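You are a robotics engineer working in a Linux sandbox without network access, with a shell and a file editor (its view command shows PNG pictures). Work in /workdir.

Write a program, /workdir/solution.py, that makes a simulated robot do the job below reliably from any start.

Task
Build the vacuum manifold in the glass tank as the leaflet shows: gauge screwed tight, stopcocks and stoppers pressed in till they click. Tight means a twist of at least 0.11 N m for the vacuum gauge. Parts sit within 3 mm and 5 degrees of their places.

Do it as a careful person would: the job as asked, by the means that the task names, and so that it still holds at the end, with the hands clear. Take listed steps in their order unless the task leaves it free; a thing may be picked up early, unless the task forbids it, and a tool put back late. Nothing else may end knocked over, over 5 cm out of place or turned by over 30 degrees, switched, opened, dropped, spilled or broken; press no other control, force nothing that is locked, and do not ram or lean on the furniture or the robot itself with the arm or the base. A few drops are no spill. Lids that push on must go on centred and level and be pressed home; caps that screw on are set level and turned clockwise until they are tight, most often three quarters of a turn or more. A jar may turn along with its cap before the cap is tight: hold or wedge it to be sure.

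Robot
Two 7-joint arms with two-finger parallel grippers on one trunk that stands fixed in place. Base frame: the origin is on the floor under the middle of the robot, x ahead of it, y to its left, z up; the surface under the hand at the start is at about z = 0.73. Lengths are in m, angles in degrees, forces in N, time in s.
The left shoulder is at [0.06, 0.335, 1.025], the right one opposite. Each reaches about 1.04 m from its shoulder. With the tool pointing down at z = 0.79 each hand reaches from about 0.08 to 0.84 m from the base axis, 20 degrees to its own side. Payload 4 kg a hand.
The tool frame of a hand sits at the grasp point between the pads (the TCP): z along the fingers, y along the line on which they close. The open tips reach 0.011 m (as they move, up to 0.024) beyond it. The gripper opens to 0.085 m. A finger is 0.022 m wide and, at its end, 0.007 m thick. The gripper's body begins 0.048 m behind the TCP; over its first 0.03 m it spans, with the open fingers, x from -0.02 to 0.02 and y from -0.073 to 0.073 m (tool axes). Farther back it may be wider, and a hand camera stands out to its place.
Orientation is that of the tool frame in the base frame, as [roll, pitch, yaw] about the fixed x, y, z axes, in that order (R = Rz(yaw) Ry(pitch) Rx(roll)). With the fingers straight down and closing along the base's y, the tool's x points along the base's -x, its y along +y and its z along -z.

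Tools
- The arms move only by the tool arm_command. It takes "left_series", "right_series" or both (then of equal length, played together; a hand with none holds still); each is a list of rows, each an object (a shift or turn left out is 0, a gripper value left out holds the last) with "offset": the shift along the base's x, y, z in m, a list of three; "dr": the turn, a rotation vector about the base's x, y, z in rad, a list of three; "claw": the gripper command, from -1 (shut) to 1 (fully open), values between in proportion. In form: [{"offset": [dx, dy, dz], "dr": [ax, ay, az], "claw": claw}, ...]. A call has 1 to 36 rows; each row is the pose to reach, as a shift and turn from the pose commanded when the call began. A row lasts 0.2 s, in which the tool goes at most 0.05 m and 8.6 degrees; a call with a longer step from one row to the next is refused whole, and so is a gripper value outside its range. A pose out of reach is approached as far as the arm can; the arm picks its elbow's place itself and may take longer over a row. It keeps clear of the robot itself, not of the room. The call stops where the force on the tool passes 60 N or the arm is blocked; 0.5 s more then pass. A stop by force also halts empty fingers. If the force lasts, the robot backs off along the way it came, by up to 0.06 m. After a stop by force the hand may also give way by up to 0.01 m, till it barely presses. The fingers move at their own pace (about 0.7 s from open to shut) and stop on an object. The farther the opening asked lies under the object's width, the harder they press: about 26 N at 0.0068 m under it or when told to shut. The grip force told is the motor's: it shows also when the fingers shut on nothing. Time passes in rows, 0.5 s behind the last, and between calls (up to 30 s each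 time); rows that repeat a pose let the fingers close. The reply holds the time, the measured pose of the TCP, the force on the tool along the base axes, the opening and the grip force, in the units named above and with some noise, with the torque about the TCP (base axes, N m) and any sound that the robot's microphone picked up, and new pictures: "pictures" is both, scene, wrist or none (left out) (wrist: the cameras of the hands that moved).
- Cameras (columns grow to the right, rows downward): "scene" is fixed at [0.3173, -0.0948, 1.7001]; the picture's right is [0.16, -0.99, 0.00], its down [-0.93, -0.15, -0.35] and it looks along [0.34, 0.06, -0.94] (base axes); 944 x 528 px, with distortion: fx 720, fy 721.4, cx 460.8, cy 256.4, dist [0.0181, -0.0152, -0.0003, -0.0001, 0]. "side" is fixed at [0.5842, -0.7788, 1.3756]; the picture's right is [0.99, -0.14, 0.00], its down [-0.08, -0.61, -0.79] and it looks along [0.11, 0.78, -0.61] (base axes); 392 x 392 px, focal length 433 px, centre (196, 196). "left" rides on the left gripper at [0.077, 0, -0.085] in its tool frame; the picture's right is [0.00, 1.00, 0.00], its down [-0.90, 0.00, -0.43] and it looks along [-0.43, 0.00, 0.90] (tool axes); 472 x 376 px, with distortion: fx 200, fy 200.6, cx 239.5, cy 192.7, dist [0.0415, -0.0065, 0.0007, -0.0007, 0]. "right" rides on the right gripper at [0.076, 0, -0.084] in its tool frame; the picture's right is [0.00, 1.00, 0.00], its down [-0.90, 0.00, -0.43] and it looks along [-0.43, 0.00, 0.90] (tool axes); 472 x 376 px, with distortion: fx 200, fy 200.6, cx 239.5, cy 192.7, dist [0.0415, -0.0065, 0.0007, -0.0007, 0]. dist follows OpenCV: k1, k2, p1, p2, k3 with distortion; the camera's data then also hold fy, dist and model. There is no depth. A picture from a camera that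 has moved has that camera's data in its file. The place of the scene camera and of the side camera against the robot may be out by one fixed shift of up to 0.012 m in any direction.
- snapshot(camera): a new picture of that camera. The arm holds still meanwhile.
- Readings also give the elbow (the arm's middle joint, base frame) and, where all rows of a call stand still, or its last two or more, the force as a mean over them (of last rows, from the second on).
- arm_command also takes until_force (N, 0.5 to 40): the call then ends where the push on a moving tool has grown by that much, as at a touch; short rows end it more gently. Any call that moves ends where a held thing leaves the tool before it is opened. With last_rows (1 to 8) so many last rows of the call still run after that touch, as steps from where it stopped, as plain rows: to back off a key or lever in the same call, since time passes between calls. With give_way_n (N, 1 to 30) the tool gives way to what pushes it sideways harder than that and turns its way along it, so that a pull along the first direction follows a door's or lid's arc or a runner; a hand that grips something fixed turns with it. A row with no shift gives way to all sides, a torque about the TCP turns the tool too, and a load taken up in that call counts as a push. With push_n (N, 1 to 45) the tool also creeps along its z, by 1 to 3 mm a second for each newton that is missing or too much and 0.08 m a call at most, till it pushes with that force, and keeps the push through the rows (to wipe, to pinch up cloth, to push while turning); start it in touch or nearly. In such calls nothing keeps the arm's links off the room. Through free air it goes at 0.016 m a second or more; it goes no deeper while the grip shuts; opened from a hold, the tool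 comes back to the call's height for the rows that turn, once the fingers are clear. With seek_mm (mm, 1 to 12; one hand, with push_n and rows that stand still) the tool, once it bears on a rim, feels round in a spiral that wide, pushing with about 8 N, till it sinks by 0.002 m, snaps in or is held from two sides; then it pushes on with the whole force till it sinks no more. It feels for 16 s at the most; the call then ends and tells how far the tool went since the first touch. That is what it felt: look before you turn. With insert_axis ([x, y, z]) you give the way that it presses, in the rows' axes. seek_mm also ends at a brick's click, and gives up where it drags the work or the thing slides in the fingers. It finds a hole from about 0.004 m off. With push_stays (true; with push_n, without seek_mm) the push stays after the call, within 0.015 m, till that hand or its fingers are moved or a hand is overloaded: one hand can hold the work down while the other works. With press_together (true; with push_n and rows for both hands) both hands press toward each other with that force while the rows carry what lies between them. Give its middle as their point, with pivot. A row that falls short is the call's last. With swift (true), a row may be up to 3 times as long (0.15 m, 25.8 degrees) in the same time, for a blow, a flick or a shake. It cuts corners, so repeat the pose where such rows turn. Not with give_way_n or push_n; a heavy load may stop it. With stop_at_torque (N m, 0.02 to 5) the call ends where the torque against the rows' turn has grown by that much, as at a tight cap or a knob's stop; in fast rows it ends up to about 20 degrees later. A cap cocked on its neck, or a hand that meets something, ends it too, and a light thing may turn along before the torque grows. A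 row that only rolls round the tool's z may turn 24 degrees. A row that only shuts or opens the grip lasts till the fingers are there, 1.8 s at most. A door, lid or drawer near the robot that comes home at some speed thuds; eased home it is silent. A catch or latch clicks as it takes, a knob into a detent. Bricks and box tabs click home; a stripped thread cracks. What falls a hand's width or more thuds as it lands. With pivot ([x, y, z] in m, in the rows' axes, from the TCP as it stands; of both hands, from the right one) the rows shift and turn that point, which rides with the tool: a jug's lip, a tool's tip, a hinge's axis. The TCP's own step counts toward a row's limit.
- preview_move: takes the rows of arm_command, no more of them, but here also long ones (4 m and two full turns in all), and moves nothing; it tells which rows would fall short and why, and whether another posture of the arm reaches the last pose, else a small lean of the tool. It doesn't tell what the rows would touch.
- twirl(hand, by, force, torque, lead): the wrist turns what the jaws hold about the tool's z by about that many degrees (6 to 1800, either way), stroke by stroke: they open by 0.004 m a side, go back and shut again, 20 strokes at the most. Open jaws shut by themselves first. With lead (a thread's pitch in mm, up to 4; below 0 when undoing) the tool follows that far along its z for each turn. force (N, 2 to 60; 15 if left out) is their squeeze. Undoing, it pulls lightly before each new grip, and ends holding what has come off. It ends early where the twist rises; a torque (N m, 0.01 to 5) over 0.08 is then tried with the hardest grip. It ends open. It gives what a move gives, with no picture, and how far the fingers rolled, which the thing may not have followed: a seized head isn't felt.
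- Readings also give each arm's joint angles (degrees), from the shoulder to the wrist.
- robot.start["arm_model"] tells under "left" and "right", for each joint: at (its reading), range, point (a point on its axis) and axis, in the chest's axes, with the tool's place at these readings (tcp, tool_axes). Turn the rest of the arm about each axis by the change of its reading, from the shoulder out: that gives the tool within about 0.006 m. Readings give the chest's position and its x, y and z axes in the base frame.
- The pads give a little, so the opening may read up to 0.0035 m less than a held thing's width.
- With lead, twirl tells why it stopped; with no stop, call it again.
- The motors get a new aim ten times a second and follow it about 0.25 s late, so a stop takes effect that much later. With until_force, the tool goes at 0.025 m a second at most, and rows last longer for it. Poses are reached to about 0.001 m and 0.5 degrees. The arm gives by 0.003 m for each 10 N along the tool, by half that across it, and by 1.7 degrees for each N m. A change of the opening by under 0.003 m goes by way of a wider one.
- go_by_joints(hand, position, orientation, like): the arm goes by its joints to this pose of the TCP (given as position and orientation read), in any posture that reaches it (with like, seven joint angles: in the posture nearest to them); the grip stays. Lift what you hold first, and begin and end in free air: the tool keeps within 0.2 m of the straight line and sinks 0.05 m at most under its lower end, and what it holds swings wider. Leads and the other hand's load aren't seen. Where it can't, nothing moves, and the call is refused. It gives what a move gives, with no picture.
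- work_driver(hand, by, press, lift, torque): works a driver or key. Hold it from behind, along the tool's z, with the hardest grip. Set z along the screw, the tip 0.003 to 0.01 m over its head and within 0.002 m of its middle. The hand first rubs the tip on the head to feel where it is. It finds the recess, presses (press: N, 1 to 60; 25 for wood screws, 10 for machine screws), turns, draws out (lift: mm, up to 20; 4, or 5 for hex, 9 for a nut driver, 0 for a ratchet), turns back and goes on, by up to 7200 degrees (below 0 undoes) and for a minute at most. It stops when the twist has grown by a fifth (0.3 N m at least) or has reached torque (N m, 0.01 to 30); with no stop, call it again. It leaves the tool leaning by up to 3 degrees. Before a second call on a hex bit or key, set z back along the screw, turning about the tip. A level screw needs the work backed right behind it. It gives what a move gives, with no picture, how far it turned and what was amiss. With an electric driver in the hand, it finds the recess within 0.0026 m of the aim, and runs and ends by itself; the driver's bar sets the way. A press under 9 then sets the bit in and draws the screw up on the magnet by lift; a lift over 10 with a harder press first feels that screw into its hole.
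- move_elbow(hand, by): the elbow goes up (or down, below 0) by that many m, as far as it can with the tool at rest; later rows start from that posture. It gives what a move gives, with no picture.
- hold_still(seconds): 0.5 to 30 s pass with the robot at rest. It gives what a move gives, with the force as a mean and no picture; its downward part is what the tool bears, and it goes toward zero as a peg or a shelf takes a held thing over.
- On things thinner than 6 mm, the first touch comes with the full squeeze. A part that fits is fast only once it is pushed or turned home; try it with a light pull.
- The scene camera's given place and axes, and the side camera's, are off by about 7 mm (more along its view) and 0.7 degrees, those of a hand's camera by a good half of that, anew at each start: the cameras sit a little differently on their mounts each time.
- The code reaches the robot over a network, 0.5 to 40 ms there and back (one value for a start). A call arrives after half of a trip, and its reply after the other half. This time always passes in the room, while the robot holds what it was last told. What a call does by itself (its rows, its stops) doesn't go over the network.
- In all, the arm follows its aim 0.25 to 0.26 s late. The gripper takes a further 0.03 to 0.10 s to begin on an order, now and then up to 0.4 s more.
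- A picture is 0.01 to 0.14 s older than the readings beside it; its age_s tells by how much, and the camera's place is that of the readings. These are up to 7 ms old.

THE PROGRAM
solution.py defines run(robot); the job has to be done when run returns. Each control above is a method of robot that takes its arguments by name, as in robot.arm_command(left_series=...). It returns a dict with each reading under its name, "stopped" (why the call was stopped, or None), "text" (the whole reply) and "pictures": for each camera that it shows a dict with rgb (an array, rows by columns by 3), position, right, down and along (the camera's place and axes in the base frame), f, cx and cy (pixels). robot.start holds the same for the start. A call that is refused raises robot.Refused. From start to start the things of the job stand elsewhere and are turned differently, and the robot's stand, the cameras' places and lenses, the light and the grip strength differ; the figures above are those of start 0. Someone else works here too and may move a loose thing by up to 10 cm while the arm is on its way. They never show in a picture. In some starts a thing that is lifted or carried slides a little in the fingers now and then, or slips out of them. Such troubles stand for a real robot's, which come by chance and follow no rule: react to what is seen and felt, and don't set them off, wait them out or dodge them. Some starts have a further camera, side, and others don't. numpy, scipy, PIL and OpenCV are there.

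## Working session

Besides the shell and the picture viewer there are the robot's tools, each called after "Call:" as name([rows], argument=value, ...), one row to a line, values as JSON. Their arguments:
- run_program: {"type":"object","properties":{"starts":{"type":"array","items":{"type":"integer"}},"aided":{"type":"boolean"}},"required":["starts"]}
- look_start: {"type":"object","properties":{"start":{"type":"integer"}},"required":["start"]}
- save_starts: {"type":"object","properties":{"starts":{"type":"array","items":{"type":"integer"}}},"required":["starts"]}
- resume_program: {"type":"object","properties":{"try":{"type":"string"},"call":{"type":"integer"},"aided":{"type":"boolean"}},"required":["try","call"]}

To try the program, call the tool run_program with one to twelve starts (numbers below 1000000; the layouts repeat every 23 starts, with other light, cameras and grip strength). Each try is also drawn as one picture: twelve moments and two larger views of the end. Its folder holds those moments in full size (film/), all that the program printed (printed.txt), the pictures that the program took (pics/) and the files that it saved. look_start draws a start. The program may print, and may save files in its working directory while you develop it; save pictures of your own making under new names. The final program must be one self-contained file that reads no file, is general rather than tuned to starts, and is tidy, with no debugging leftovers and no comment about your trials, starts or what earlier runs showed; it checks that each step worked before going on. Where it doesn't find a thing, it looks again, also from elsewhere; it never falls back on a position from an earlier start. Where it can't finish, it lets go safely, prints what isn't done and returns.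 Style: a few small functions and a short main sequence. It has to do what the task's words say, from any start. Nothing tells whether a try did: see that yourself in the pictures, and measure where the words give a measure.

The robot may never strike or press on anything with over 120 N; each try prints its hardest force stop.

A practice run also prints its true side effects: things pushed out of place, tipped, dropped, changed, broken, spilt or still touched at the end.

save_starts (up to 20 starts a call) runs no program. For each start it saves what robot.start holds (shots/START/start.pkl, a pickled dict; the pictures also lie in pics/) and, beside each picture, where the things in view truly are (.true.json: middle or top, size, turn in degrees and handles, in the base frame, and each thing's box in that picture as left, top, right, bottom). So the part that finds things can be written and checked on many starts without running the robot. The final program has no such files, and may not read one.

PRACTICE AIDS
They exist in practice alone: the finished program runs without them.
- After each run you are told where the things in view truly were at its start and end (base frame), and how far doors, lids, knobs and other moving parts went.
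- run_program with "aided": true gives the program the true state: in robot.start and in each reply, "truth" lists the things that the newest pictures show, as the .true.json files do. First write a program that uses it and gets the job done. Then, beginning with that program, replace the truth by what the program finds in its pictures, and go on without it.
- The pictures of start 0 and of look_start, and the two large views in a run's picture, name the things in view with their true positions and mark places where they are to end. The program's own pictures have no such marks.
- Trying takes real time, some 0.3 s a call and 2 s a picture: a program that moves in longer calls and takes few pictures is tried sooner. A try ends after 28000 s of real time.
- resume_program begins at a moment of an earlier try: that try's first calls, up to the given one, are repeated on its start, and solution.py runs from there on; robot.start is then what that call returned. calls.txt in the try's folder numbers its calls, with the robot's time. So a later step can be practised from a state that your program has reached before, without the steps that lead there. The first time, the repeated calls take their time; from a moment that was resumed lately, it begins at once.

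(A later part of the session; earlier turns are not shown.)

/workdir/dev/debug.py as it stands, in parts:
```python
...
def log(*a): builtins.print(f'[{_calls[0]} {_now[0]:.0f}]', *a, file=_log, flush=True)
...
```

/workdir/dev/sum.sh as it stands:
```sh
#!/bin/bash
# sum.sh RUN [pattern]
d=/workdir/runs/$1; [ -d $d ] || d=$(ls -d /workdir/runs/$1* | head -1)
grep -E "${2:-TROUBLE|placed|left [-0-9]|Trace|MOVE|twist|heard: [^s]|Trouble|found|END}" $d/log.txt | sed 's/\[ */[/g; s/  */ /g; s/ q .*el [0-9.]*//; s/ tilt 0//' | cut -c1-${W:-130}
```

Call:
run_program(starts=[116,117,119,121,123,128,130,131,132,137], aided=true)

```text
start 116: the program ran to its end; ended at 1057 s after 662 calls; force stops 0; side effects: none; picture: runs/048_start116/film.png
truly, at the start (base frame, m): manifold tank middle [0.686, 0.151, 0.778], turned -92.0 degrees; collecting rack middle [0.573, 0.335, 0.77], turned -95.0 degrees; tank gasket middle [0.569, 0.095, 0.735], turned -90.0 degrees; manifold cover middle [0.545, -0.13, 0.739], turned -81.0 degrees; collecting tube middle [0.725, 0.409, 0.771], turned -86.0 degrees; orange cartridge middle [0.487, 0.406, 0.765], turned 49.0 degrees; collecting tube middle [0.728, 0.373, 0.771], turned -86.0 degrees; green cartridge middle [0.66, 0.404, 0.765], turned -149.0 degrees; collecting tube middle [0.73, 0.337, 0.771], turned -86.0 degrees; purple cartridge middle [0.502, 0.256, 0.765], turned -135.0 degrees; collecting tube middle [0.733, 0.301, 0.771], turned -86.0 degrees; yellow cartridge middle [0.507, 0.354, 0.765], turned -130.0 degrees; vacuum gauge middle [0.871, -0.144, 0.75], turned 31.0 degrees; stopcock middle [0.803, 0.15, 0.746], turned -99.0 degrees; cartridge stopper middle [0.562, 0.08, 0.739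], turned 23.0 degrees; stopcock middle [0.665, -0.002, 0.746], turned -18.0 degrees
truly, at the end (base frame, m): manifold tank middle [0.686, 0.151, 0.778], turned -92.0 degrees; collecting rack middle [0.688, 0.15, 0.782], turned -92.0 degrees; tank gasket middle [0.686, 0.151, 0.825], turned 88.0 degrees; manifold cover middle [0.685, 0.152, 0.835], turned 88.0 degrees; collecting tube middle [0.69, 0.223, 0.783], turned -116.0 degrees; orange cartridge middle [0.688, 0.225, 0.893], turned 106.0 degrees; collecting tube middle [0.686, 0.077, 0.783], turned 89.0 degrees; green cartridge middle [0.687, 0.192, 0.893], turned -122.0 degrees; collecting tube middle [0.689, 0.19, 0.783], turned -2.0 degrees; purple cartridge middle [0.684, 0.112, 0.893], turned -44.0 degrees; collecting tube middle [0.687, 0.11, 0.783], turned 64.0 degrees; yellow cartridge middle [0.682, 0.079, 0.893], turned -72.0 degrees; vacuum gauge middle [0.685, 0.152, 0.856], turned 44.0 degrees; stopcock middle [0.684, 0.192, 0.852], turned -91.0 degrees; cartridge stopper middle [0.688, 0.225, 0.931], turned 127.0 degrees; stopcock middle [0.68, 0.079, 0.852], turned -94.0 degrees
real 998

start 117: the program ran to its end; ended at 1472 s after 974 calls; force stops 0; side effects: none; picture: runs/048_start117/film.png
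truly, at the start (base frame, m): manifold tank middle [0.654, 0.044, 0.778], turned -86.0 degrees; collecting rack middle [0.489, 0.234, 0.77], turned -90.0 degrees; tank gasket middle [0.534, 0.022, 0.735], turned -99.0 degrees; manifold cover middle [0.52, -0.195, 0.739], turned -90.0 degrees; collecting tube middle [0.645, 0.301, 0.771], turned -87.0 degrees; orange cartridge middle [0.859, 0.315, 0.765], turned 148.0 degrees; collecting tube middle [0.647, 0.265, 0.771], turned -87.0 degrees; green cartridge middle [0.794, 0.317, 0.765], turned 107.0 degrees; collecting tube middle [0.649, 0.229, 0.771], turned -87.0 degrees; purple cartridge middle [0.553, 0.25, 0.765], turned 173.0 degrees; collecting tube middle [0.65, 0.193, 0.771], turned -87.0 degrees; yellow cartridge middle [0.588, 0.302, 0.765], turned -115.0 degrees; vacuum gauge middle [0.604, -0.313, 0.75], turned -97.0 degrees; stopcock middle [0.765, -0.311, 0.746], turned 65.0 degrees; cartridge stopper middle [0.549, 0.159, 0.739], turned -149.0 degrees; stopcock middle [0.817, -0.213, 0.746], turned 176.0 degrees
truly, at the end (base frame, m): manifold tank middle [0.654, 0.044, 0.778], turned -86.0 degrees; collecting rack middle [0.654, 0.043, 0.782], turned 95.0 degrees; tank gasket middle [0.654, 0.044, 0.825], turned -86.0 degrees; manifold cover middle [0.655, 0.043, 0.835], turned -86.0 degrees; collecting tube middle [0.651, 0.083, 0.783], turned 23.0 degrees; orange cartridge middle [0.65, 0.116, 0.893], turned 92.0 degrees; collecting tube middle [0.657, 0.003, 0.783], turned -175.0 degrees; green cartridge middle [0.652, 0.083, 0.893], turned 37.0 degrees; collecting tube middle [0.66, -0.029, 0.783], turned 121.0 degrees; purple cartridge middle [0.583, 0.263, 0.739], turned -38.0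 degrees; collecting tube middle [0.648, 0.117, 0.783], turned -86.0 degrees; yellow cartridge middle [0.588, 0.302, 0.765], turned -115.0 degrees; vacuum gauge middle [0.655, 0.043, 0.856], turned -6.0 degrees; stopcock middle [0.655, 0.003, 0.852], turned -86.0 degrees; cartridge stopper middle [0.549, 0.159, 0.739], turned -149.0 degrees; stopcock middle [0.657, -0.03, 0.852], turned -86.0 degrees
Not finished: the purple stands a little otherwise than planned for. Not done: purple, yellow, stopper, stopper, stopper, stopper
real 1262

start 119: the program ran to its end; ended at 1332 s after 861 calls; force stops 0; side effects: none; picture: runs/048_start119/film.png
truly, at the start (base frame, m): manifold tank middle [0.703, 0.084, 0.778], turned -91.0 degrees; collecting rack middle [0.559, 0.297, 0.77], turned -78.0 degrees; tank gasket middle [0.558, 0.093, 0.735], turned -94.0 degrees; manifold cover middle [0.57, -0.145, 0.739], turned -90.0 degrees; collecting tube middle [0.729, 0.352, 0.771], turned -99.0 degrees; orange cartridge middle [0.927, 0.335, 0.765], turned 146.0 degrees; collecting tube middle [0.723, 0.317, 0.771], turned -99.0 degrees; green cartridge middle [0.472, 0.308, 0.765], turned 40.0 degrees; collecting tube middle [0.718, 0.281, 0.771], turned -99.0 degrees; purple cartridge middle [0.629, 0.324, 0.765], turned -61.0 degrees; collecting tube middle [0.712, 0.246, 0.771], turned -99.0 degrees; yellow cartridge middle [0.623, 0.119, 0.765], turned -99.0 degrees; vacuum gauge middle [0.639, -0.141, 0.746], turned -80.0 degrees; stopcock middle [0.794, -0.004, 0.746], turned -46.0 degrees; cartridge stopper middle [0.617, 0.039, 0.739], turned 43.0 degrees; stopcock middle [0.513, -0.221, 0.746], turned 28.0 degrees
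truly, at the end (base frame, m): manifold tank middle [0.703, 0.084, 0.778], turned -91.0 degrees; collecting rack middle [0.703, 0.084, 0.782], turned -92.0 degrees; tank gasket middle [0.702, 0.084, 0.825], turned 89.0 degrees; manifold cover middle [0.702, 0.084, 0.835], turned -90.0 degrees; collecting tube middle [0.703, 0.045, 0.783], turned -85.0 degrees; orange cartridge middle [0.703, 0.157, 0.893], turned 71.0 degrees; collecting tube middle [0.705, 0.124, 0.783], turned 179.0 degrees; green cartridge middle [0.703, 0.124, 0.893], turned 100.0 degrees; collecting tube middle [0.701, 0.012, 0.783], turned 116.0 degrees; purple cartridge middle [0.702, 0.044, 0.893], turned 43.0 degrees; collecting tube middle [0.705, 0.157, 0.783], turned 88.0 degrees; yellow cartridge middle [0.702, 0.011, 0.893], turned 170.0 degrees; vacuum gauge middle [0.702, 0.084, 0.856], turned -169.0 degrees; stopcock middle [0.7, 0.157, 0.852], turned -91.0 degrees; cartridge stopper middle [0.703, 0.124, 0.931], turned -46.0 degrees; stopcock middle [0.699, 0.044, 0.852], turned -87.0 degrees
real 1167

start 121: the program ran to its end; ended at 1026 s after 660 calls; force stops 0; side effects: none; picture: runs/048_start121/film.png
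truly, at the start (base frame, m): manifold tank middle [0.655, 0.027, 0.778], turned -90.0 degrees; collecting rack middle [0.513, 0.238, 0.77], turned 176.0 degrees; tank gasket middle [0.482, 0.08, 0.735], turned -108.0 degrees; manifold cover middle [0.473, -0.267, 0.739], turned 104.0 degrees; collecting tube middle [0.654, 0.312, 0.771], turned -92.0 degrees; orange cartridge middle [0.766, 0.202, 0.765], turned -5.0 degrees; collecting tube middle [0.653, 0.276, 0.771], turned -92.0 degrees; green cartridge middle [0.549, 0.333, 0.765], turned -126.0 degrees; collecting tube middle [0.652, 0.24, 0.771], turned -92.0 degrees; purple cartridge middle [0.761, 0.126, 0.765], turned -153.0 degrees; collecting tube middle [0.651, 0.204, 0.771], turned -92.0 degrees; yellow cartridge middle [0.754, -0.039, 0.765], turned -92.0 degrees; vacuum gauge middle [0.75, -0.138, 0.75], turned 75.0 degrees; stopcock middle [0.572, -0.059, 0.746], turned -8.0 degrees; cartridge stopper middle [0.487, -0.132, 0.739], turned 58.0 degrees; stopcock middle [0.647, -0.286, 0.746], turned -26.0 degrees
truly, at the end (base frame, m): manifold tank middle [0.655, 0.027, 0.778], turned -90.0 degrees; collecting rack middle [0.654, 0.028, 0.782], turned -90.0 degrees; tank gasket middle [0.654, 0.028, 0.825], turned 90.0 degrees; manifold cover middle [0.654, 0.028, 0.835], turned -90.0 degrees; collecting tube middle [0.654, -0.045, 0.783], turned 91.0 degrees; orange cartridge middle [0.654, 0.101, 0.893], turned -49.0 degrees; collecting tube middle [0.654, -0.012, 0.783], turned 166.0 degrees; green cartridge middle [0.654, 0.068, 0.893], turned -95.0 degrees; collecting tube middle [0.654, 0.067, 0.783], turned -2.0 degrees; purple cartridge middle [0.654, -0.012, 0.893], turned -168.0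 degrees; collecting tube middle [0.654, 0.102, 0.783], turned -92.0 degrees; yellow cartridge middle [0.654, -0.045, 0.893], turned -31.0 degrees; vacuum gauge middle [0.654, 0.028, 0.856], turned 94.0 degrees; stopcock middle [0.651, 0.068, 0.852], turned -90.0 degrees; cartridge stopper middle [0.654, 0.101, 0.931], turned -32.0 degrees; stopcock middle [0.651, -0.012, 0.852], turned -89.0 degrees
real 973

start 123: the program ran to its end; ended at 2154 s after 1368 calls; force stops 0; side effects: none; picture: runs/048_start123/film.png
truly, at the start (base frame, m): manifold tank middle [0.646, 0.043, 0.778], turned -89.0 degrees; collecting rack middle [0.527, 0.328, 0.77], turned 3.0 degrees; tank gasket middle [0.533, 0.026, 0.735], turned -87.0 degrees; manifold cover middle [0.508, -0.268, 0.739], turned 80.0 degrees; collecting tube middle [0.661, 0.298, 0.771], turned -91.0 degrees; orange cartridge middle [0.58, 0.23, 0.765], turned 157.0 degrees; collecting tube middle [0.661, 0.262, 0.771], turned -91.0 degrees; green cartridge middle [0.585, 0.273, 0.765], turned 85.0 degrees; collecting tube middle [0.66, 0.226, 0.771], turned -91.0 degrees; purple cartridge middle [0.877, 0.322, 0.765], turned 168.0 degrees; collecting tube middle [0.66, 0.19, 0.771], turned -91.0 degrees; yellow cartridge middle [0.71, 0.358, 0.765], turned -109.0 degrees; vacuum gauge middle [0.704, -0.164, 0.75], turned -70.0 degrees; stopcock middle [0.453, 0.077, 0.746], turned 34.0 degrees; cartridge stopper middle [0.471, -0.006, 0.739], turned 68.0 degrees; stopcock middle [0.454, -0.098, 0.746], turned -57.0 degrees
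truly, at the end (base frame, m): manifold tank middle [0.646, 0.043, 0.778], turned -89.0 degrees; collecting rack middle [0.647, 0.042, 0.782], turned -89.0 degrees; tank gasket middle [0.646, 0.044, 0.825], turned -90.0 degrees; manifold cover middle [0.646, 0.044, 0.835], turned -90.0 degrees; collecting tube middle [0.647, 0.082, 0.783], turned 0.0 degrees; orange cartridge middle [0.646, 0.118, 0.893], turned -173.0 degrees; collecting tube middle [0.648, 0.002, 0.783], turned -179.0 degrees; green cartridge middle [0.646, 0.084, 0.893], turned 130.0 degrees; collecting tube middle [0.648, -0.032, 0.783], turned 92.0 degrees; purple cartridge middle [0.645, 0.005, 0.893], turned -157.0 degrees; collecting tube middle [0.647, 0.115, 0.783], turned -89.0 degrees; yellow cartridge middle [0.645, -0.028, 0.893], turned 131.0 degrees; vacuum gauge middle [0.646, 0.044, 0.856], turned 5.0 degrees; stopcock middle [0.643, 0.117, 0.852], turned -90.0 degrees; cartridge stopper middle [0.646, 0.084, 0.931], turned -21.0 degrees; stopcock middle [0.643, -0.029, 0.852], turned -87.0 degrees
real 1683

start 128: the program ran to its end; ended at 1002 s after 649 calls; force stops 0; side effects: none; picture: runs/048_start128/film.png
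truly, at the start (base frame, m): manifold tank middle [0.63, 0.008, 0.778], turned -94.0 degrees; collecting rack middle [0.511, 0.249, 0.77], turned -90.0 degrees; tank gasket middle [0.51, 0.043, 0.735], turned -91.0 degrees; manifold cover middle [0.52, -0.195, 0.739], turned -90.0 degrees; collecting tube middle [0.662, 0.323, 0.771], turned -88.0 degrees; orange cartridge middle [0.76, 0.161, 0.765], turned -25.0 degrees; collecting tube middle [0.663, 0.287, 0.771], turned -88.0 degrees; green cartridge middle [0.58, 0.278, 0.765], turned -155.0 degrees; collecting tube middle [0.665, 0.251, 0.771], turned -88.0 degrees; purple cartridge middle [0.459, 0.211, 0.765], turned 115.0 degrees; collecting tube middle [0.666, 0.216, 0.771], turned -88.0 degrees; yellow cartridge middle [0.619, 0.16, 0.765], turned 26.0 degrees; vacuum gauge middle [0.749, 0.032, 0.75], turned -24.0 degrees; stopcock middle [0.826, -0.272, 0.746], turned 20.0 degrees; cartridge stopper middle [0.437, 0.057, 0.739], turned 68.0 degrees; stopcock middle [0.728, -0.031, 0.746], turned -155.0 degrees
truly, at the end (base frame, m): manifold tank middle [0.63, 0.008, 0.778], turned -94.0 degrees; collecting rack middle [0.632, 0.009, 0.782], turned 86.0 degrees; tank gasket middle [0.631, 0.007, 0.825], turned -94.0 degrees; manifold cover middle [0.631, 0.007, 0.835], turned -94.0 degrees; collecting tube middle [0.629, -0.031, 0.783], turned 176.0 degrees; orange cartridge middle [0.636, 0.08, 0.893], turned -29.0 degrees; collecting tube middle [0.635, 0.049, 0.783], turned 24.0 degrees; green cartridge middle [0.634, 0.047, 0.893], turned -114.0 degrees; collecting tube middle [0.626, -0.064, 0.783], turned 86.0 degrees; purple cartridge middle [0.628, -0.033, 0.893], turned -150.0 degrees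; collecting tube middle [0.637, 0.082, 0.783], turned -95.0 degrees; yellow cartridge middle [0.626, -0.066, 0.893], turned 68.0 degrees; vacuum gauge middle [0.631, 0.007, 0.856], turned -88.0 degrees; stopcock middle [0.623, -0.066, 0.852], turned -95.0 degrees; cartridge stopper middle [0.636, 0.08, 0.931], turned -26.0 degrees; stopcock middle [0.625, -0.033, 0.852], turned -95.0 degrees
real 954

start 130: the program ran to its end; ended at 1073 s after 679 calls; force stops 0; side effects: none; picture: runs/048_start130/film.png
truly, at the start (base frame, m): manifold tank middle [0.661, 0.074, 0.778], turned -90.0 degrees; collecting rack middle [0.516, 0.37, 0.77], turned 171.0 degrees; tank gasket middle [0.52, 0.077, 0.735], turned -90.0 degrees; manifold cover middle [0.53, -0.176, 0.739], turned -113.0 degrees; collecting tube middle [0.652, 0.356, 0.771], turned -90.0 degrees; orange cartridge middle [0.752, 0.196, 0.765], turned 148.0 degrees; collecting tube middle [0.652, 0.32, 0.771], turned -90.0 degrees; green cartridge middle [0.535, 0.205, 0.765], turned 140.0 degrees; collecting tube middle [0.652, 0.284, 0.771], turned -90.0 degrees; purple cartridge middle [0.569, -0.046, 0.765], turned 95.0 degrees; collecting tube middle [0.652, 0.248, 0.771], turned -90.0 degrees; yellow cartridge middle [0.564, 0.294, 0.765], turned 146.0 degrees; vacuum gauge middle [0.75, -0.076, 0.75], turned -149.0 degrees; stopcock middle [0.653, -0.065, 0.746], turned -67.0 degrees; cartridge stopper middle [0.579, -0.007, 0.739], turned 13.0 degrees; stopcock middle [0.462, 0.095, 0.746], turned -140.0 degrees
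truly, at the end (base frame, m): manifold tank middle [0.661, 0.074, 0.778], turned -90.0 degrees; collecting rack middle [0.662, 0.073, 0.782], turned -90.0 degrees; tank gasket middle [0.661, 0.074, 0.825], turned 90.0 degrees; manifold cover middle [0.661, 0.075, 0.835], turned -90.0 degrees; collecting tube middle [0.662, 0.033, 0.783], turned -180.0 degrees; orange cartridge middle [0.661, 0.148, 0.893], turned -92.0 degrees; collecting tube middle [0.663, 0.112, 0.783], turned 1.0 degrees; green cartridge middle [0.661, 0.114, 0.893], turned -175.0 degrees; collecting tube middle [0.662, 0.0, 0.783], turned 91.0 degrees; purple cartridge middle [0.661, 0.034, 0.893], turned -160.0 degrees; collecting tube middle [0.662, 0.145, 0.783], turned -90.0 degrees; yellow cartridge middle [0.661, 0.002, 0.893], turned -153.0 degrees; vacuum gauge middle [0.661, 0.075, 0.856], turned -135.0 degrees; stopcock middle [0.658, 0.115, 0.852], turned -89.0 degrees; cartridge stopper middle [0.661, 0.034, 0.931], turned 28.0 degrees; stopcock middle [0.658, 0.148, 0.852], turned -88.0 degrees
real 1026

start 131: the program ran to its end; ended at 968 s after 606 calls; force stops 0; side effects: none; picture: runs/048_start131/film.png
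truly, at the start (base frame, m): manifold tank middle [0.661, 0.062, 0.778], turned -85.0 degrees; collecting rack middle [0.524, 0.287, 0.77], turned 81.0 degrees; tank gasket middle [0.538, 0.076, 0.735], turned -82.0 degrees; manifold cover middle [0.504, -0.154, 0.739], turned -95.0 degrees; collecting tube middle [0.637, 0.337, 0.771], turned -95.0 degrees; orange cartridge middle [0.757, 0.11, 0.765], turned 37.0 degrees; collecting tube middle [0.634, 0.301, 0.771], turned -95.0 degrees; green cartridge middle [0.763, 0.356, 0.765], turned 127.0 degrees; collecting tube middle [0.631, 0.265, 0.771], turned -95.0 degrees; purple cartridge middle [0.457, 0.328, 0.765], turned -98.0 degrees; collecting tube middle [0.628, 0.229, 0.771], turned -95.0 degrees; yellow cartridge middle [0.455, 0.145, 0.765], turned -75.0 degrees; vacuum gauge middle [0.855, -0.196, 0.75], turned 177.0 degrees; stopcock middle [0.584, -0.141, 0.746], turned 138.0 degrees; cartridge stopper middle [0.46, 0.019, 0.739], turned -93.0 degrees; stopcock middle [0.46, -0.019, 0.746], turned -63.0 degrees
truly, at the end (base frame, m): manifold tank middle [0.661, 0.062, 0.778], turned -85.0 degrees; collecting rack middle [0.662, 0.061, 0.782], turned -85.0 degrees; tank gasket middle [0.66, 0.062, 0.825], turned -85.0 degrees; manifold cover middle [0.66, 0.062, 0.835], turned -85.0 degrees; collecting tube middle [0.659, 0.101, 0.783], turned 5.0 degrees; orange cartridge middle [0.654, 0.135, 0.893], turned -17.0 degrees; collecting tube middle [0.665, 0.021, 0.783], turned -175.0 degrees; green cartridge middle [0.657, 0.102, 0.893], turned -168.0 degrees; collecting tube middle [0.668, -0.012, 0.783], turned 94.0 degrees; purple cartridge middle [0.664, 0.022, 0.893], turned 12.0 degrees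; collecting tube middle [0.656, 0.134, 0.783], turned -85.0 degrees; yellow cartridge middle [0.667, -0.011, 0.893], turned -116.0 degrees; vacuum gauge middle [0.66, 0.062, 0.856], turned 152.0 degrees; stopcock middle [0.654, 0.101, 0.852], turned -87.0 degrees; cartridge stopper middle [0.657, 0.102, 0.931], turned -177.0 degrees; stopcock middle [0.651, 0.134, 0.852], turned -85.0 degrees
real 961

start 132: the program ran to its end; ended at 975 s after 610 calls; force stops 0; side effects: none; picture: runs/048_start132/film.png
truly, at the start (base frame, m): manifold tank middle [0.657, 0.04, 0.778], turned -94.0 degrees; collecting rack middle [0.553, 0.236, 0.77], turned -90.0 degrees; tank gasket middle [0.52, 0.027, 0.735], turned -90.0 degrees; manifold cover middle [0.524, -0.226, 0.739], turned 132.0 degrees; collecting tube middle [0.652, 0.306, 0.771], turned -90.0 degrees; orange cartridge middle [0.626, 0.349, 0.765], turned 104.0 degrees; collecting tube middle [0.652, 0.27, 0.771], turned -90.0 degrees; green cartridge middle [0.754, 0.277, 0.765], turned -97.0 degrees; collecting tube middle [0.652, 0.234, 0.771], turned -90.0 degrees; purple cartridge middle [0.844, 0.291, 0.765], turned 49.0 degrees; collecting tube middle [0.652, 0.198, 0.771], turned -90.0 degrees; yellow cartridge middle [0.497, 0.246, 0.765], turned 122.0 degrees; vacuum gauge middle [0.786, -0.233, 0.75], turned 107.0 degrees; stopcock middle [0.589, -0.106, 0.746], turned 67.0 degrees; cartridge stopper middle [0.564, 0.007, 0.739], turned -34.0 degrees; stopcock middle [0.761, -0.145, 0.746], turned 140.0 degrees
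truly, at the end (base frame, m): manifold tank middle [0.657, 0.04, 0.778], turned -94.0 degrees; collecting rack middle [0.659, 0.04, 0.782], turned 86.0 degrees; tank gasket middle [0.658, 0.04, 0.825], turned -94.0 degrees; manifold cover middle [0.658, 0.041, 0.835], turned 86.0 degrees; collecting tube middle [0.656, 0.0, 0.783], turned 177.0 degrees; orange cartridge middle [0.662, 0.114, 0.893], turned 72.0 degrees; collecting tube middle [0.661, 0.08, 0.783], turned -4.0 degrees; green cartridge middle [0.66, 0.081, 0.893], turned -41.0 degrees; collecting tube middle [0.654, -0.033, 0.783], turned 86.0 degrees; purple cartridge middle [0.655, 0.001, 0.893], turned 0.0 degrees; collecting tube middle [0.663, 0.113, 0.783], turned 86.0 degrees; yellow cartridge middle [0.653, -0.032, 0.893], turned -166.0 degrees; vacuum gauge middle [0.658, 0.041, 0.856], turned 109.0 degrees; stopcock middle [0.657, 0.081, 0.852], turned -97.0 degrees; cartridge stopper middle [0.655, 0.001, 0.931], turned -37.0 degrees; stopcock middle [0.65, -0.032, 0.852], turned -94.0 degrees
real 970

start 137: the program ran to its end; ended at 1006 s after 615 calls; force stops 0; side effects: none; picture: runs/048_start137/film.png
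truly, at the start (base frame, m): manifold tank middle [0.653, -0.037, 0.778], turned -57.0 degrees; collecting rack middle [0.386, 0.046, 0.77], turned 153.0 degrees; tank gasket middle [0.561, -0.108, 0.735], turned -45.0 degrees; manifold cover middle [0.718, -0.265, 0.739], turned -45.0 degrees; collecting tube middle [0.457, 0.182, 0.771], turned -45.0 degrees; orange cartridge middle [0.488, 0.06, 0.765], turned -77.0 degrees; collecting tube middle [0.482, 0.157, 0.771], turned -45.0 degrees; green cartridge middle [0.545, 0.298, 0.765], turned -145.0 degrees; collecting tube middle [0.508, 0.132, 0.771], turned -45.0 degrees; purple cartridge middle [0.62, 0.179, 0.765], turned 77.0 degrees; collecting tube middle [0.533, 0.106, 0.771], turned -45.0 degrees; yellow cartridge middle [0.432, -0.093, 0.765], turned -107.0 degrees; vacuum gauge middle [0.584, -0.209, 0.75], turned 114.0 degrees; stopcock middle [0.789, -0.007, 0.746], turned -112.0 degrees; cartridge stopper middle [0.733, -0.196, 0.739], turned 30.0 degrees; stopcock middle [0.477, -0.115, 0.746], turned -120.0 degrees
truly, at the end (base frame, m): manifold tank middle [0.653, -0.037, 0.778], turned -57.0 degrees; collecting rack middle [0.654, -0.038, 0.782], turned 123.0 degrees; tank gasket middle [0.653, -0.037, 0.825], turned 123.0 degrees; manifold cover middle [0.652, -0.037, 0.835], turned 123.0 degrees; collecting tube middle [0.632, -0.005, 0.783], turned 116.0 degrees; orange cartridge middle [0.613, 0.025, 0.893], turned -89.0 degrees; collecting tube middle [0.613, 0.023, 0.783], turned -56.0 degrees; green cartridge middle [0.631, -0.003, 0.893], turned -83.0 degrees; collecting tube middle [0.677, -0.071, 0.783], turned -167.0 degrees; purple cartridge middle [0.674, -0.07, 0.893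], turned 21.0 degrees; collecting tube middle [0.695, -0.099, 0.783], turned 123.0 degrees; yellow cartridge middle [0.692, -0.098, 0.893], turned 107.0 degrees; vacuum gauge middle [0.652, -0.037, 0.856], turned 177.0 degrees; stopcock middle [0.672, -0.072, 0.852], turned -58.0 degrees; cartridge stopper middle [0.631, -0.003, 0.931], turned 63.0 degrees; stopcock middle [0.61, 0.023, 0.852], turned -58.0 degrees
real 966
```

```bash
cd /workdir/dev; cat > net.sh <<'E'
#!/bin/bash
for d in /workdir/runs/$1_*; do s=$(grep -o 'heard:.*' $d/log.txt | grep -o snap|wc -l); p=$(grep -o 'heard:.*' $d/log.txt | grep -o pop|wc -l); echo "$(basename $d) net $((s-p)) pops $p twist $(grep twist $d/log.txt | tail -1 | awk '{print $NF}') troubles $(grep -c TROUBLE $d/log.txt) maxdab $(grep -o 'dab [0-9]*' $d/log.txt | awk '{print $2}' | sort -n | tail -1) other: $(grep -o 'heard:.*' $d/log.txt | grep -v -E 'snap|pop' | cut -c1-50 | sort | uniq -c | tr '\n' ';')"; done
E
bash net.sh 048; W=170 bash sum.sh 048_start117 'TROUBLE|Trace|heard: [^s]|PINCH|TAKEN|MOVE purple|found' | tail -50
```

```text
048_start116 net 8 pops 2 twist 0.48 troubles 0 maxdab 6 other: 
048_start117 net 4 pops 1 twist 0.23 troubles 7 maxdab 4 other: 
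048_start119 net 8 pops 3 twist 0.39 troubles 2 maxdab 12 other: 
048_start121 net 8 pops 2 twist 0.34 troubles 0 maxdab 3 other: 
048_start123 net 8 pops 0 twist 0.37 troubles 7 maxdab 5 other:       2 heard: thud stopped in row 11 (left hand): the hel;
048_start128 net 8 pops 1 twist 0.31 troubles 2 maxdab 4 other: 
048_start130 net 8 pops 2 twist 0.48 troubles 1 maxdab 7 other: 
048_start131 net 8 pops 1 twist 0.33 troubles 0 maxdab 3 other: 
048_start132 net 8 pops 2 twist 0.23 troubles 0 maxdab 2 other: 
048_start137 net 8 pops 0 twist 0.5 troubles 0 maxdab 3 other: 
[57 88] found tank [653.6 43.5 778. ] 0 0.87 None T[0.4 0.5 0. ] dyaw -0.2
[57 88] found rack [489.2 234.2 769.8] 0 0.84 None T[-0.2 -0.2 0.2] dyaw -0.2
[57 88] found parts stand [679.5 -198.8 737.5] 0 0.84 None 
[57 88] found gasket [534. 22.1 735.5] 0 0.8 None T[-0. -0.1 -0.5] dyaw 0.1
[57 88] found cover [519.5 -195.4 739. ] 0 0.8 None T[0.5 0.4 0. ] dyaw -0.0
[57 88] found tube stand [675.9 249. 743.5] 0 0.65 None 
[57 88] found purple [553.2 249.6 764.9] 0 0.78 None T[-0.2 0.4 0.1]
[57 88] found stopper [549. 159. 739.3] 0 0.92 None T[0. 0. -0.3]
[57 88] found yellow [588.4 302.2 764.9] 0 0.76 None T[-0.4 -0.2 0.1]
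[57 88] found stopper [589.2 -133.2 739.3] 0 0.88 None T?
[57 88] found stopper [797. -272.8 739.3] 0 0.83 None T?
[57 88] found stopcock [816.7 -215.6 746.5] 0 0.86 None T[0.1 -0.1 -0.5] dyaw 0.3
[57 88] found stopcock [455.9 -219.2 746.5] 0 0.82 None T?
[57 88] found tube [650.4 193.3 771. ] 0 0.81 None T[-0.4 -0.3 0. ]
[57 88] found orange [858.9 315.2 764.9] 0 0.65 None T[0.1 -0.2 0.1]
[57 88] found stopcock [762.5 -310. 746.5] 0 0.84 None T[0.1 0.1 -0.5] dyaw -0.1
[57 88] found stopcock [750.1 2.1 746.5] 0 0.8 None T?
[57 88] found stopper [487.9 -2.1 739.3] 0 0.73 None T?
[57 88] found tube [648.8 229.4 771. ] 0 0.73 None T[0.2 -0.4 0. ]
[57 88] found green [793.9 316.8 764.9] 0 0.58 None T[0.1 0.2 0.1]
[57 88] found gauge [603.9 -313.3 750. ] 0 0.67 None T[0.1 0.3 0. ]
[57 88] found tube [645.5 301.1 771. ] 0 0.62 None T[-0.5 -0.1 0. ]
[57 88] found tube [647.1 265.2 771. ] 0 0.6 None T[-0.1 -0.2 0. ]
[69 137] hold stopcock 0.37 slid 0.62 1.7 TAKEN change [0.2 -0. -1.7] [0.1 -0.1 -0.4] was T? is T?
[312 551] TROUBLE the stopcock stands a little otherwise than planned for
[419 706] r arm 2 p [659.6 -29.5 885.1] w 15.0 F [-0.4, -0.6, -0.8] Mz -0.03 heard: pop
[482 786] MOVE purple [553.1 249.8 764.9] 0 left 1.8 lean 8 open 41.4 41.4 to seat
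[490 797] TROUBLE the purple slipped in the fingers
[492 798] TROUBLE the left hand was stopped on its way
[505 812] found purple [580.4 263.5 739.4] 89 0.4 [4.8 -13.7 -11.3] T[2.6 -0.5 -0.4] tilt 89
[570 896] found purple [579.8 264.1 738.9] 89 0.44 None T[3.2 -1.1 0.1] tilt 89
[650 986] TROUBLE no purple was found
[696 1052] found purple [580.4 263.6 739.5] 91 0.46 None T[2.6 -0.6 -0.5] tilt 89
[773 1164] TROUBLE no purple was found
[822 1237] found purple [580.1 263.5 738.3] 88 0.45 None T[2.9 -0.5 0.7] tilt 89
[910 1362] TROUBLE no purple was found
[955 1431] found purple [583.6 260.8 738.2] 88 0.45 None T[-0.6 2.2 0.8] tilt 89
[968 1449] found purple [583.9 260.8 739.1] 88 0.43 [-0.2 0.2 1.3] T[-0.9 2.2 -0.1] tilt 89
[969 1449] MOVE purple [583.9 260.8 739.1] 88 leftPINCH27 6.4 lean 88 open 38 49 to (None, array([471.8, 58.3, 738. ]), 88)
[973 1469] TROUBLE the purple stands a little otherwise than planned for
[973 1469] Traceback (most recent call last):
```

```bash
cd /workdir/dev; W=170 bash sum.sh 048_start123 'TROUBLE|Trace|heard: [^s]|PINCH|TAKEN|MOVE' | cut -c1-150; echo; W=170 bash sum.sh 048_start119 'TROUBLE|Trace|heard: [^s]|PINCH|TAKEN'
```

```text
[58 85] MOVE stopper [739.9 -21.5 739.3] 0 right 8.0 lean 8 open 39.8 39.8 to (None, array([548.4, 173.1, 730. ]), 0)
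[79 150] MOVE rack [527.2 328.3 769.8] 0 left 0.9 lean 0 open 36 36 to seat
[100 190] MOVE tube [659.6 190.4 771. ] 0 left 5.6 lean 0 open 38 21 to seat
[119 218] MOVE tube [660. 226.4 771. ] 0 left 6.6 lean 0 open 38 21 to seat
[143 251] MOVE tube [660.7 298.4 771. ] 0 left 1.9 lean 0 open 38 38 to seat
[163 281] MOVE tube [660.4 262.5 771. ] 0 left 3.2 lean 0 open 38 38 to seat
[183 312] MOVE gasket [533.2 25.8 735.5] 0 left 1.6 lean 0 open 71 82 to seat
[193 327] hold gasket 0.15 slid 0.64 6.6 TAKEN change [-0. -0.1 6.6] [0. -0. -0.1] was T[0.1 0.3 -6.6] dyaw -0.4 is T[0.1 0.2 0. ] tilt 0 dyaw -0.5
[211 358] MOVE cover [508.1 -268.3 739. ] 0 right 3.6 lean 8 open 82 82 to seat
[231 397] MOVE gauge [704.3 -164.2 750. ] 0 right 1.7 lean 8 open 59.7 59.7 to seat
[297 535] MOVE stopcock [451.5 79.6 746.5] 0 left 0.6 lean 0 open 36.5 36.5 to seat
[319 571] MOVE stopcock [456.3 -96.9 746.5] 0 left 4.6 lean 0 open 36.5 36.5 to seat
[330 590] l arm 11 p [621.4 64.5 942.8] w 0.0 F [0.7, 2.6, -0.2] Mz 0.01 heard: thud stopped in row 11 (left hand): the held thing left the tool; the 
[330 590] TROUBLE the stopcock slipped in the fingers
[330 590] TROUBLE the stopcock slipped in the fingers
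[366 646] MOVE stopcock [547.7 -125.2 746.5] 0 left 5.0 lean 0 open 36.5 36.5 to seat
[388 678] MOVE stopcock [747.8 90.6 746.5] 0 left 7.4 lean 8 open 36.5 36.5 to seat
[410 716] MOVE stopcock [563.1 66.6 737.2] 91 left 25.5 lean 35 open 36.5 36.5 to ('parts stand', array([592. , -254.6, 736.7]), 0)
[423 749] hold stopcock 0.43 slid 0.79 2.4 TAKEN change [-2. -0.3 1. ] [0.8 -5.2 1. ] was T[-0.4 1.1 1. ] tilt 6 dyaw -7.3 is T[-0. 1.8 0.6] tilt 6 dy
[434 768] MOVE stopcock [591.5 -255.2 753.2] 0 right 4.3 lean 0 open 36.5 36.5 to seat
[476 826] MOVE orange [579.8 229.5 764.9] 0 left 0.3 lean 0 open 41.4 41.4 to seat
[496 854] MOVE green [584.6 272.7 764.9] 0 left 0.8 lean 0 open 41.4 41.4 to seat
[521 885] MOVE purple [877.2 322.3 764.9] 0 left 4.6 lean 25 open 41.4 41.4 to seat
[530 899] l arm 15 p [738. 139.4 942.2] w 0.1 F [0.0, -1.6, 1.4] Mz 0.05 heard: thud stopped in row 11 (left hand): the held thing left the tool; the 
[530 899] TROUBLE the purple slipped in the fingers
[530 899] TROUBLE the purple slipped in the fingers
[699 1141] TROUBLE no purple was found
[842 1348] TROUBLE no purple was found
[997 1591] TROUBLE no purple was found
[1139 1790] MOVE purple [777.2 232.9 738.7] 90 leftPINCH61 4.1 lean 99 open 83 83 to (None, array([484.8, 82.4, 739.4]), 90)
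[1169 1852] MOVE purple [518.2 69.4 739.3] 88 right 12.8 lean 90 open 41.4 41.4 to (None, array([478. , -120.4, 739.6]), 90)
[1202 1898] MOVE purple [502.5 -145.6 738.4] 89 right 8.7 lean 45 open 41.4 41.4 to seat
[1244 1966] MOVE yellow [709.8 357.8 764.9] 0 left 2.4 lean 8 open 41.4 41.4 to seat
[1266 1996] MOVE stopper [469.5 -55.1 739.3] 0 left 1.9 lean 0 open 39.8 39.8 to seat
[1290 2028] MOVE stopper [471.1 -6.2 739.3] 0 left 2.4 lean 0 open 39.8 39.8 to seat
[1309 2060] MOVE stopper [548.7 173.1 739.3] 0 left 3.9 lean 8 open 39.8 39.8 to seat
[1331 2100] MOVE stopper [775.3 -242.6 739.3] 0 right 5.0 lean 8 open 39.8 39.8 to seat

[109 205] MOVE stopcock [795.7 -2.8 746.5] 0 rightPINCH14 4.5 lean 19 open 36 36 to (None, array([502.6, 224.4, 730. ]), 0)
[356 577] TROUBLE the gauge did not go in
[505 816] l arm 2 p [701.9 124.3 885.3] w 14.7 F [-0.1, 0.0, 0.1] Mz -0.01 heard: pop
[572 921] l arm 2 p [701.2 46.1 884.8] w 14.7 F [-0.4, -0.4, -0.4] Mz -0.03 heard: pop
[619 984] r arm 2 p [701.7 4.7 883.2] w 14.8 F [-0.2, 0.9, -0.1] Mz -0.02 heard: pop
[811 1266] TROUBLE the stopper was not where it had been
```

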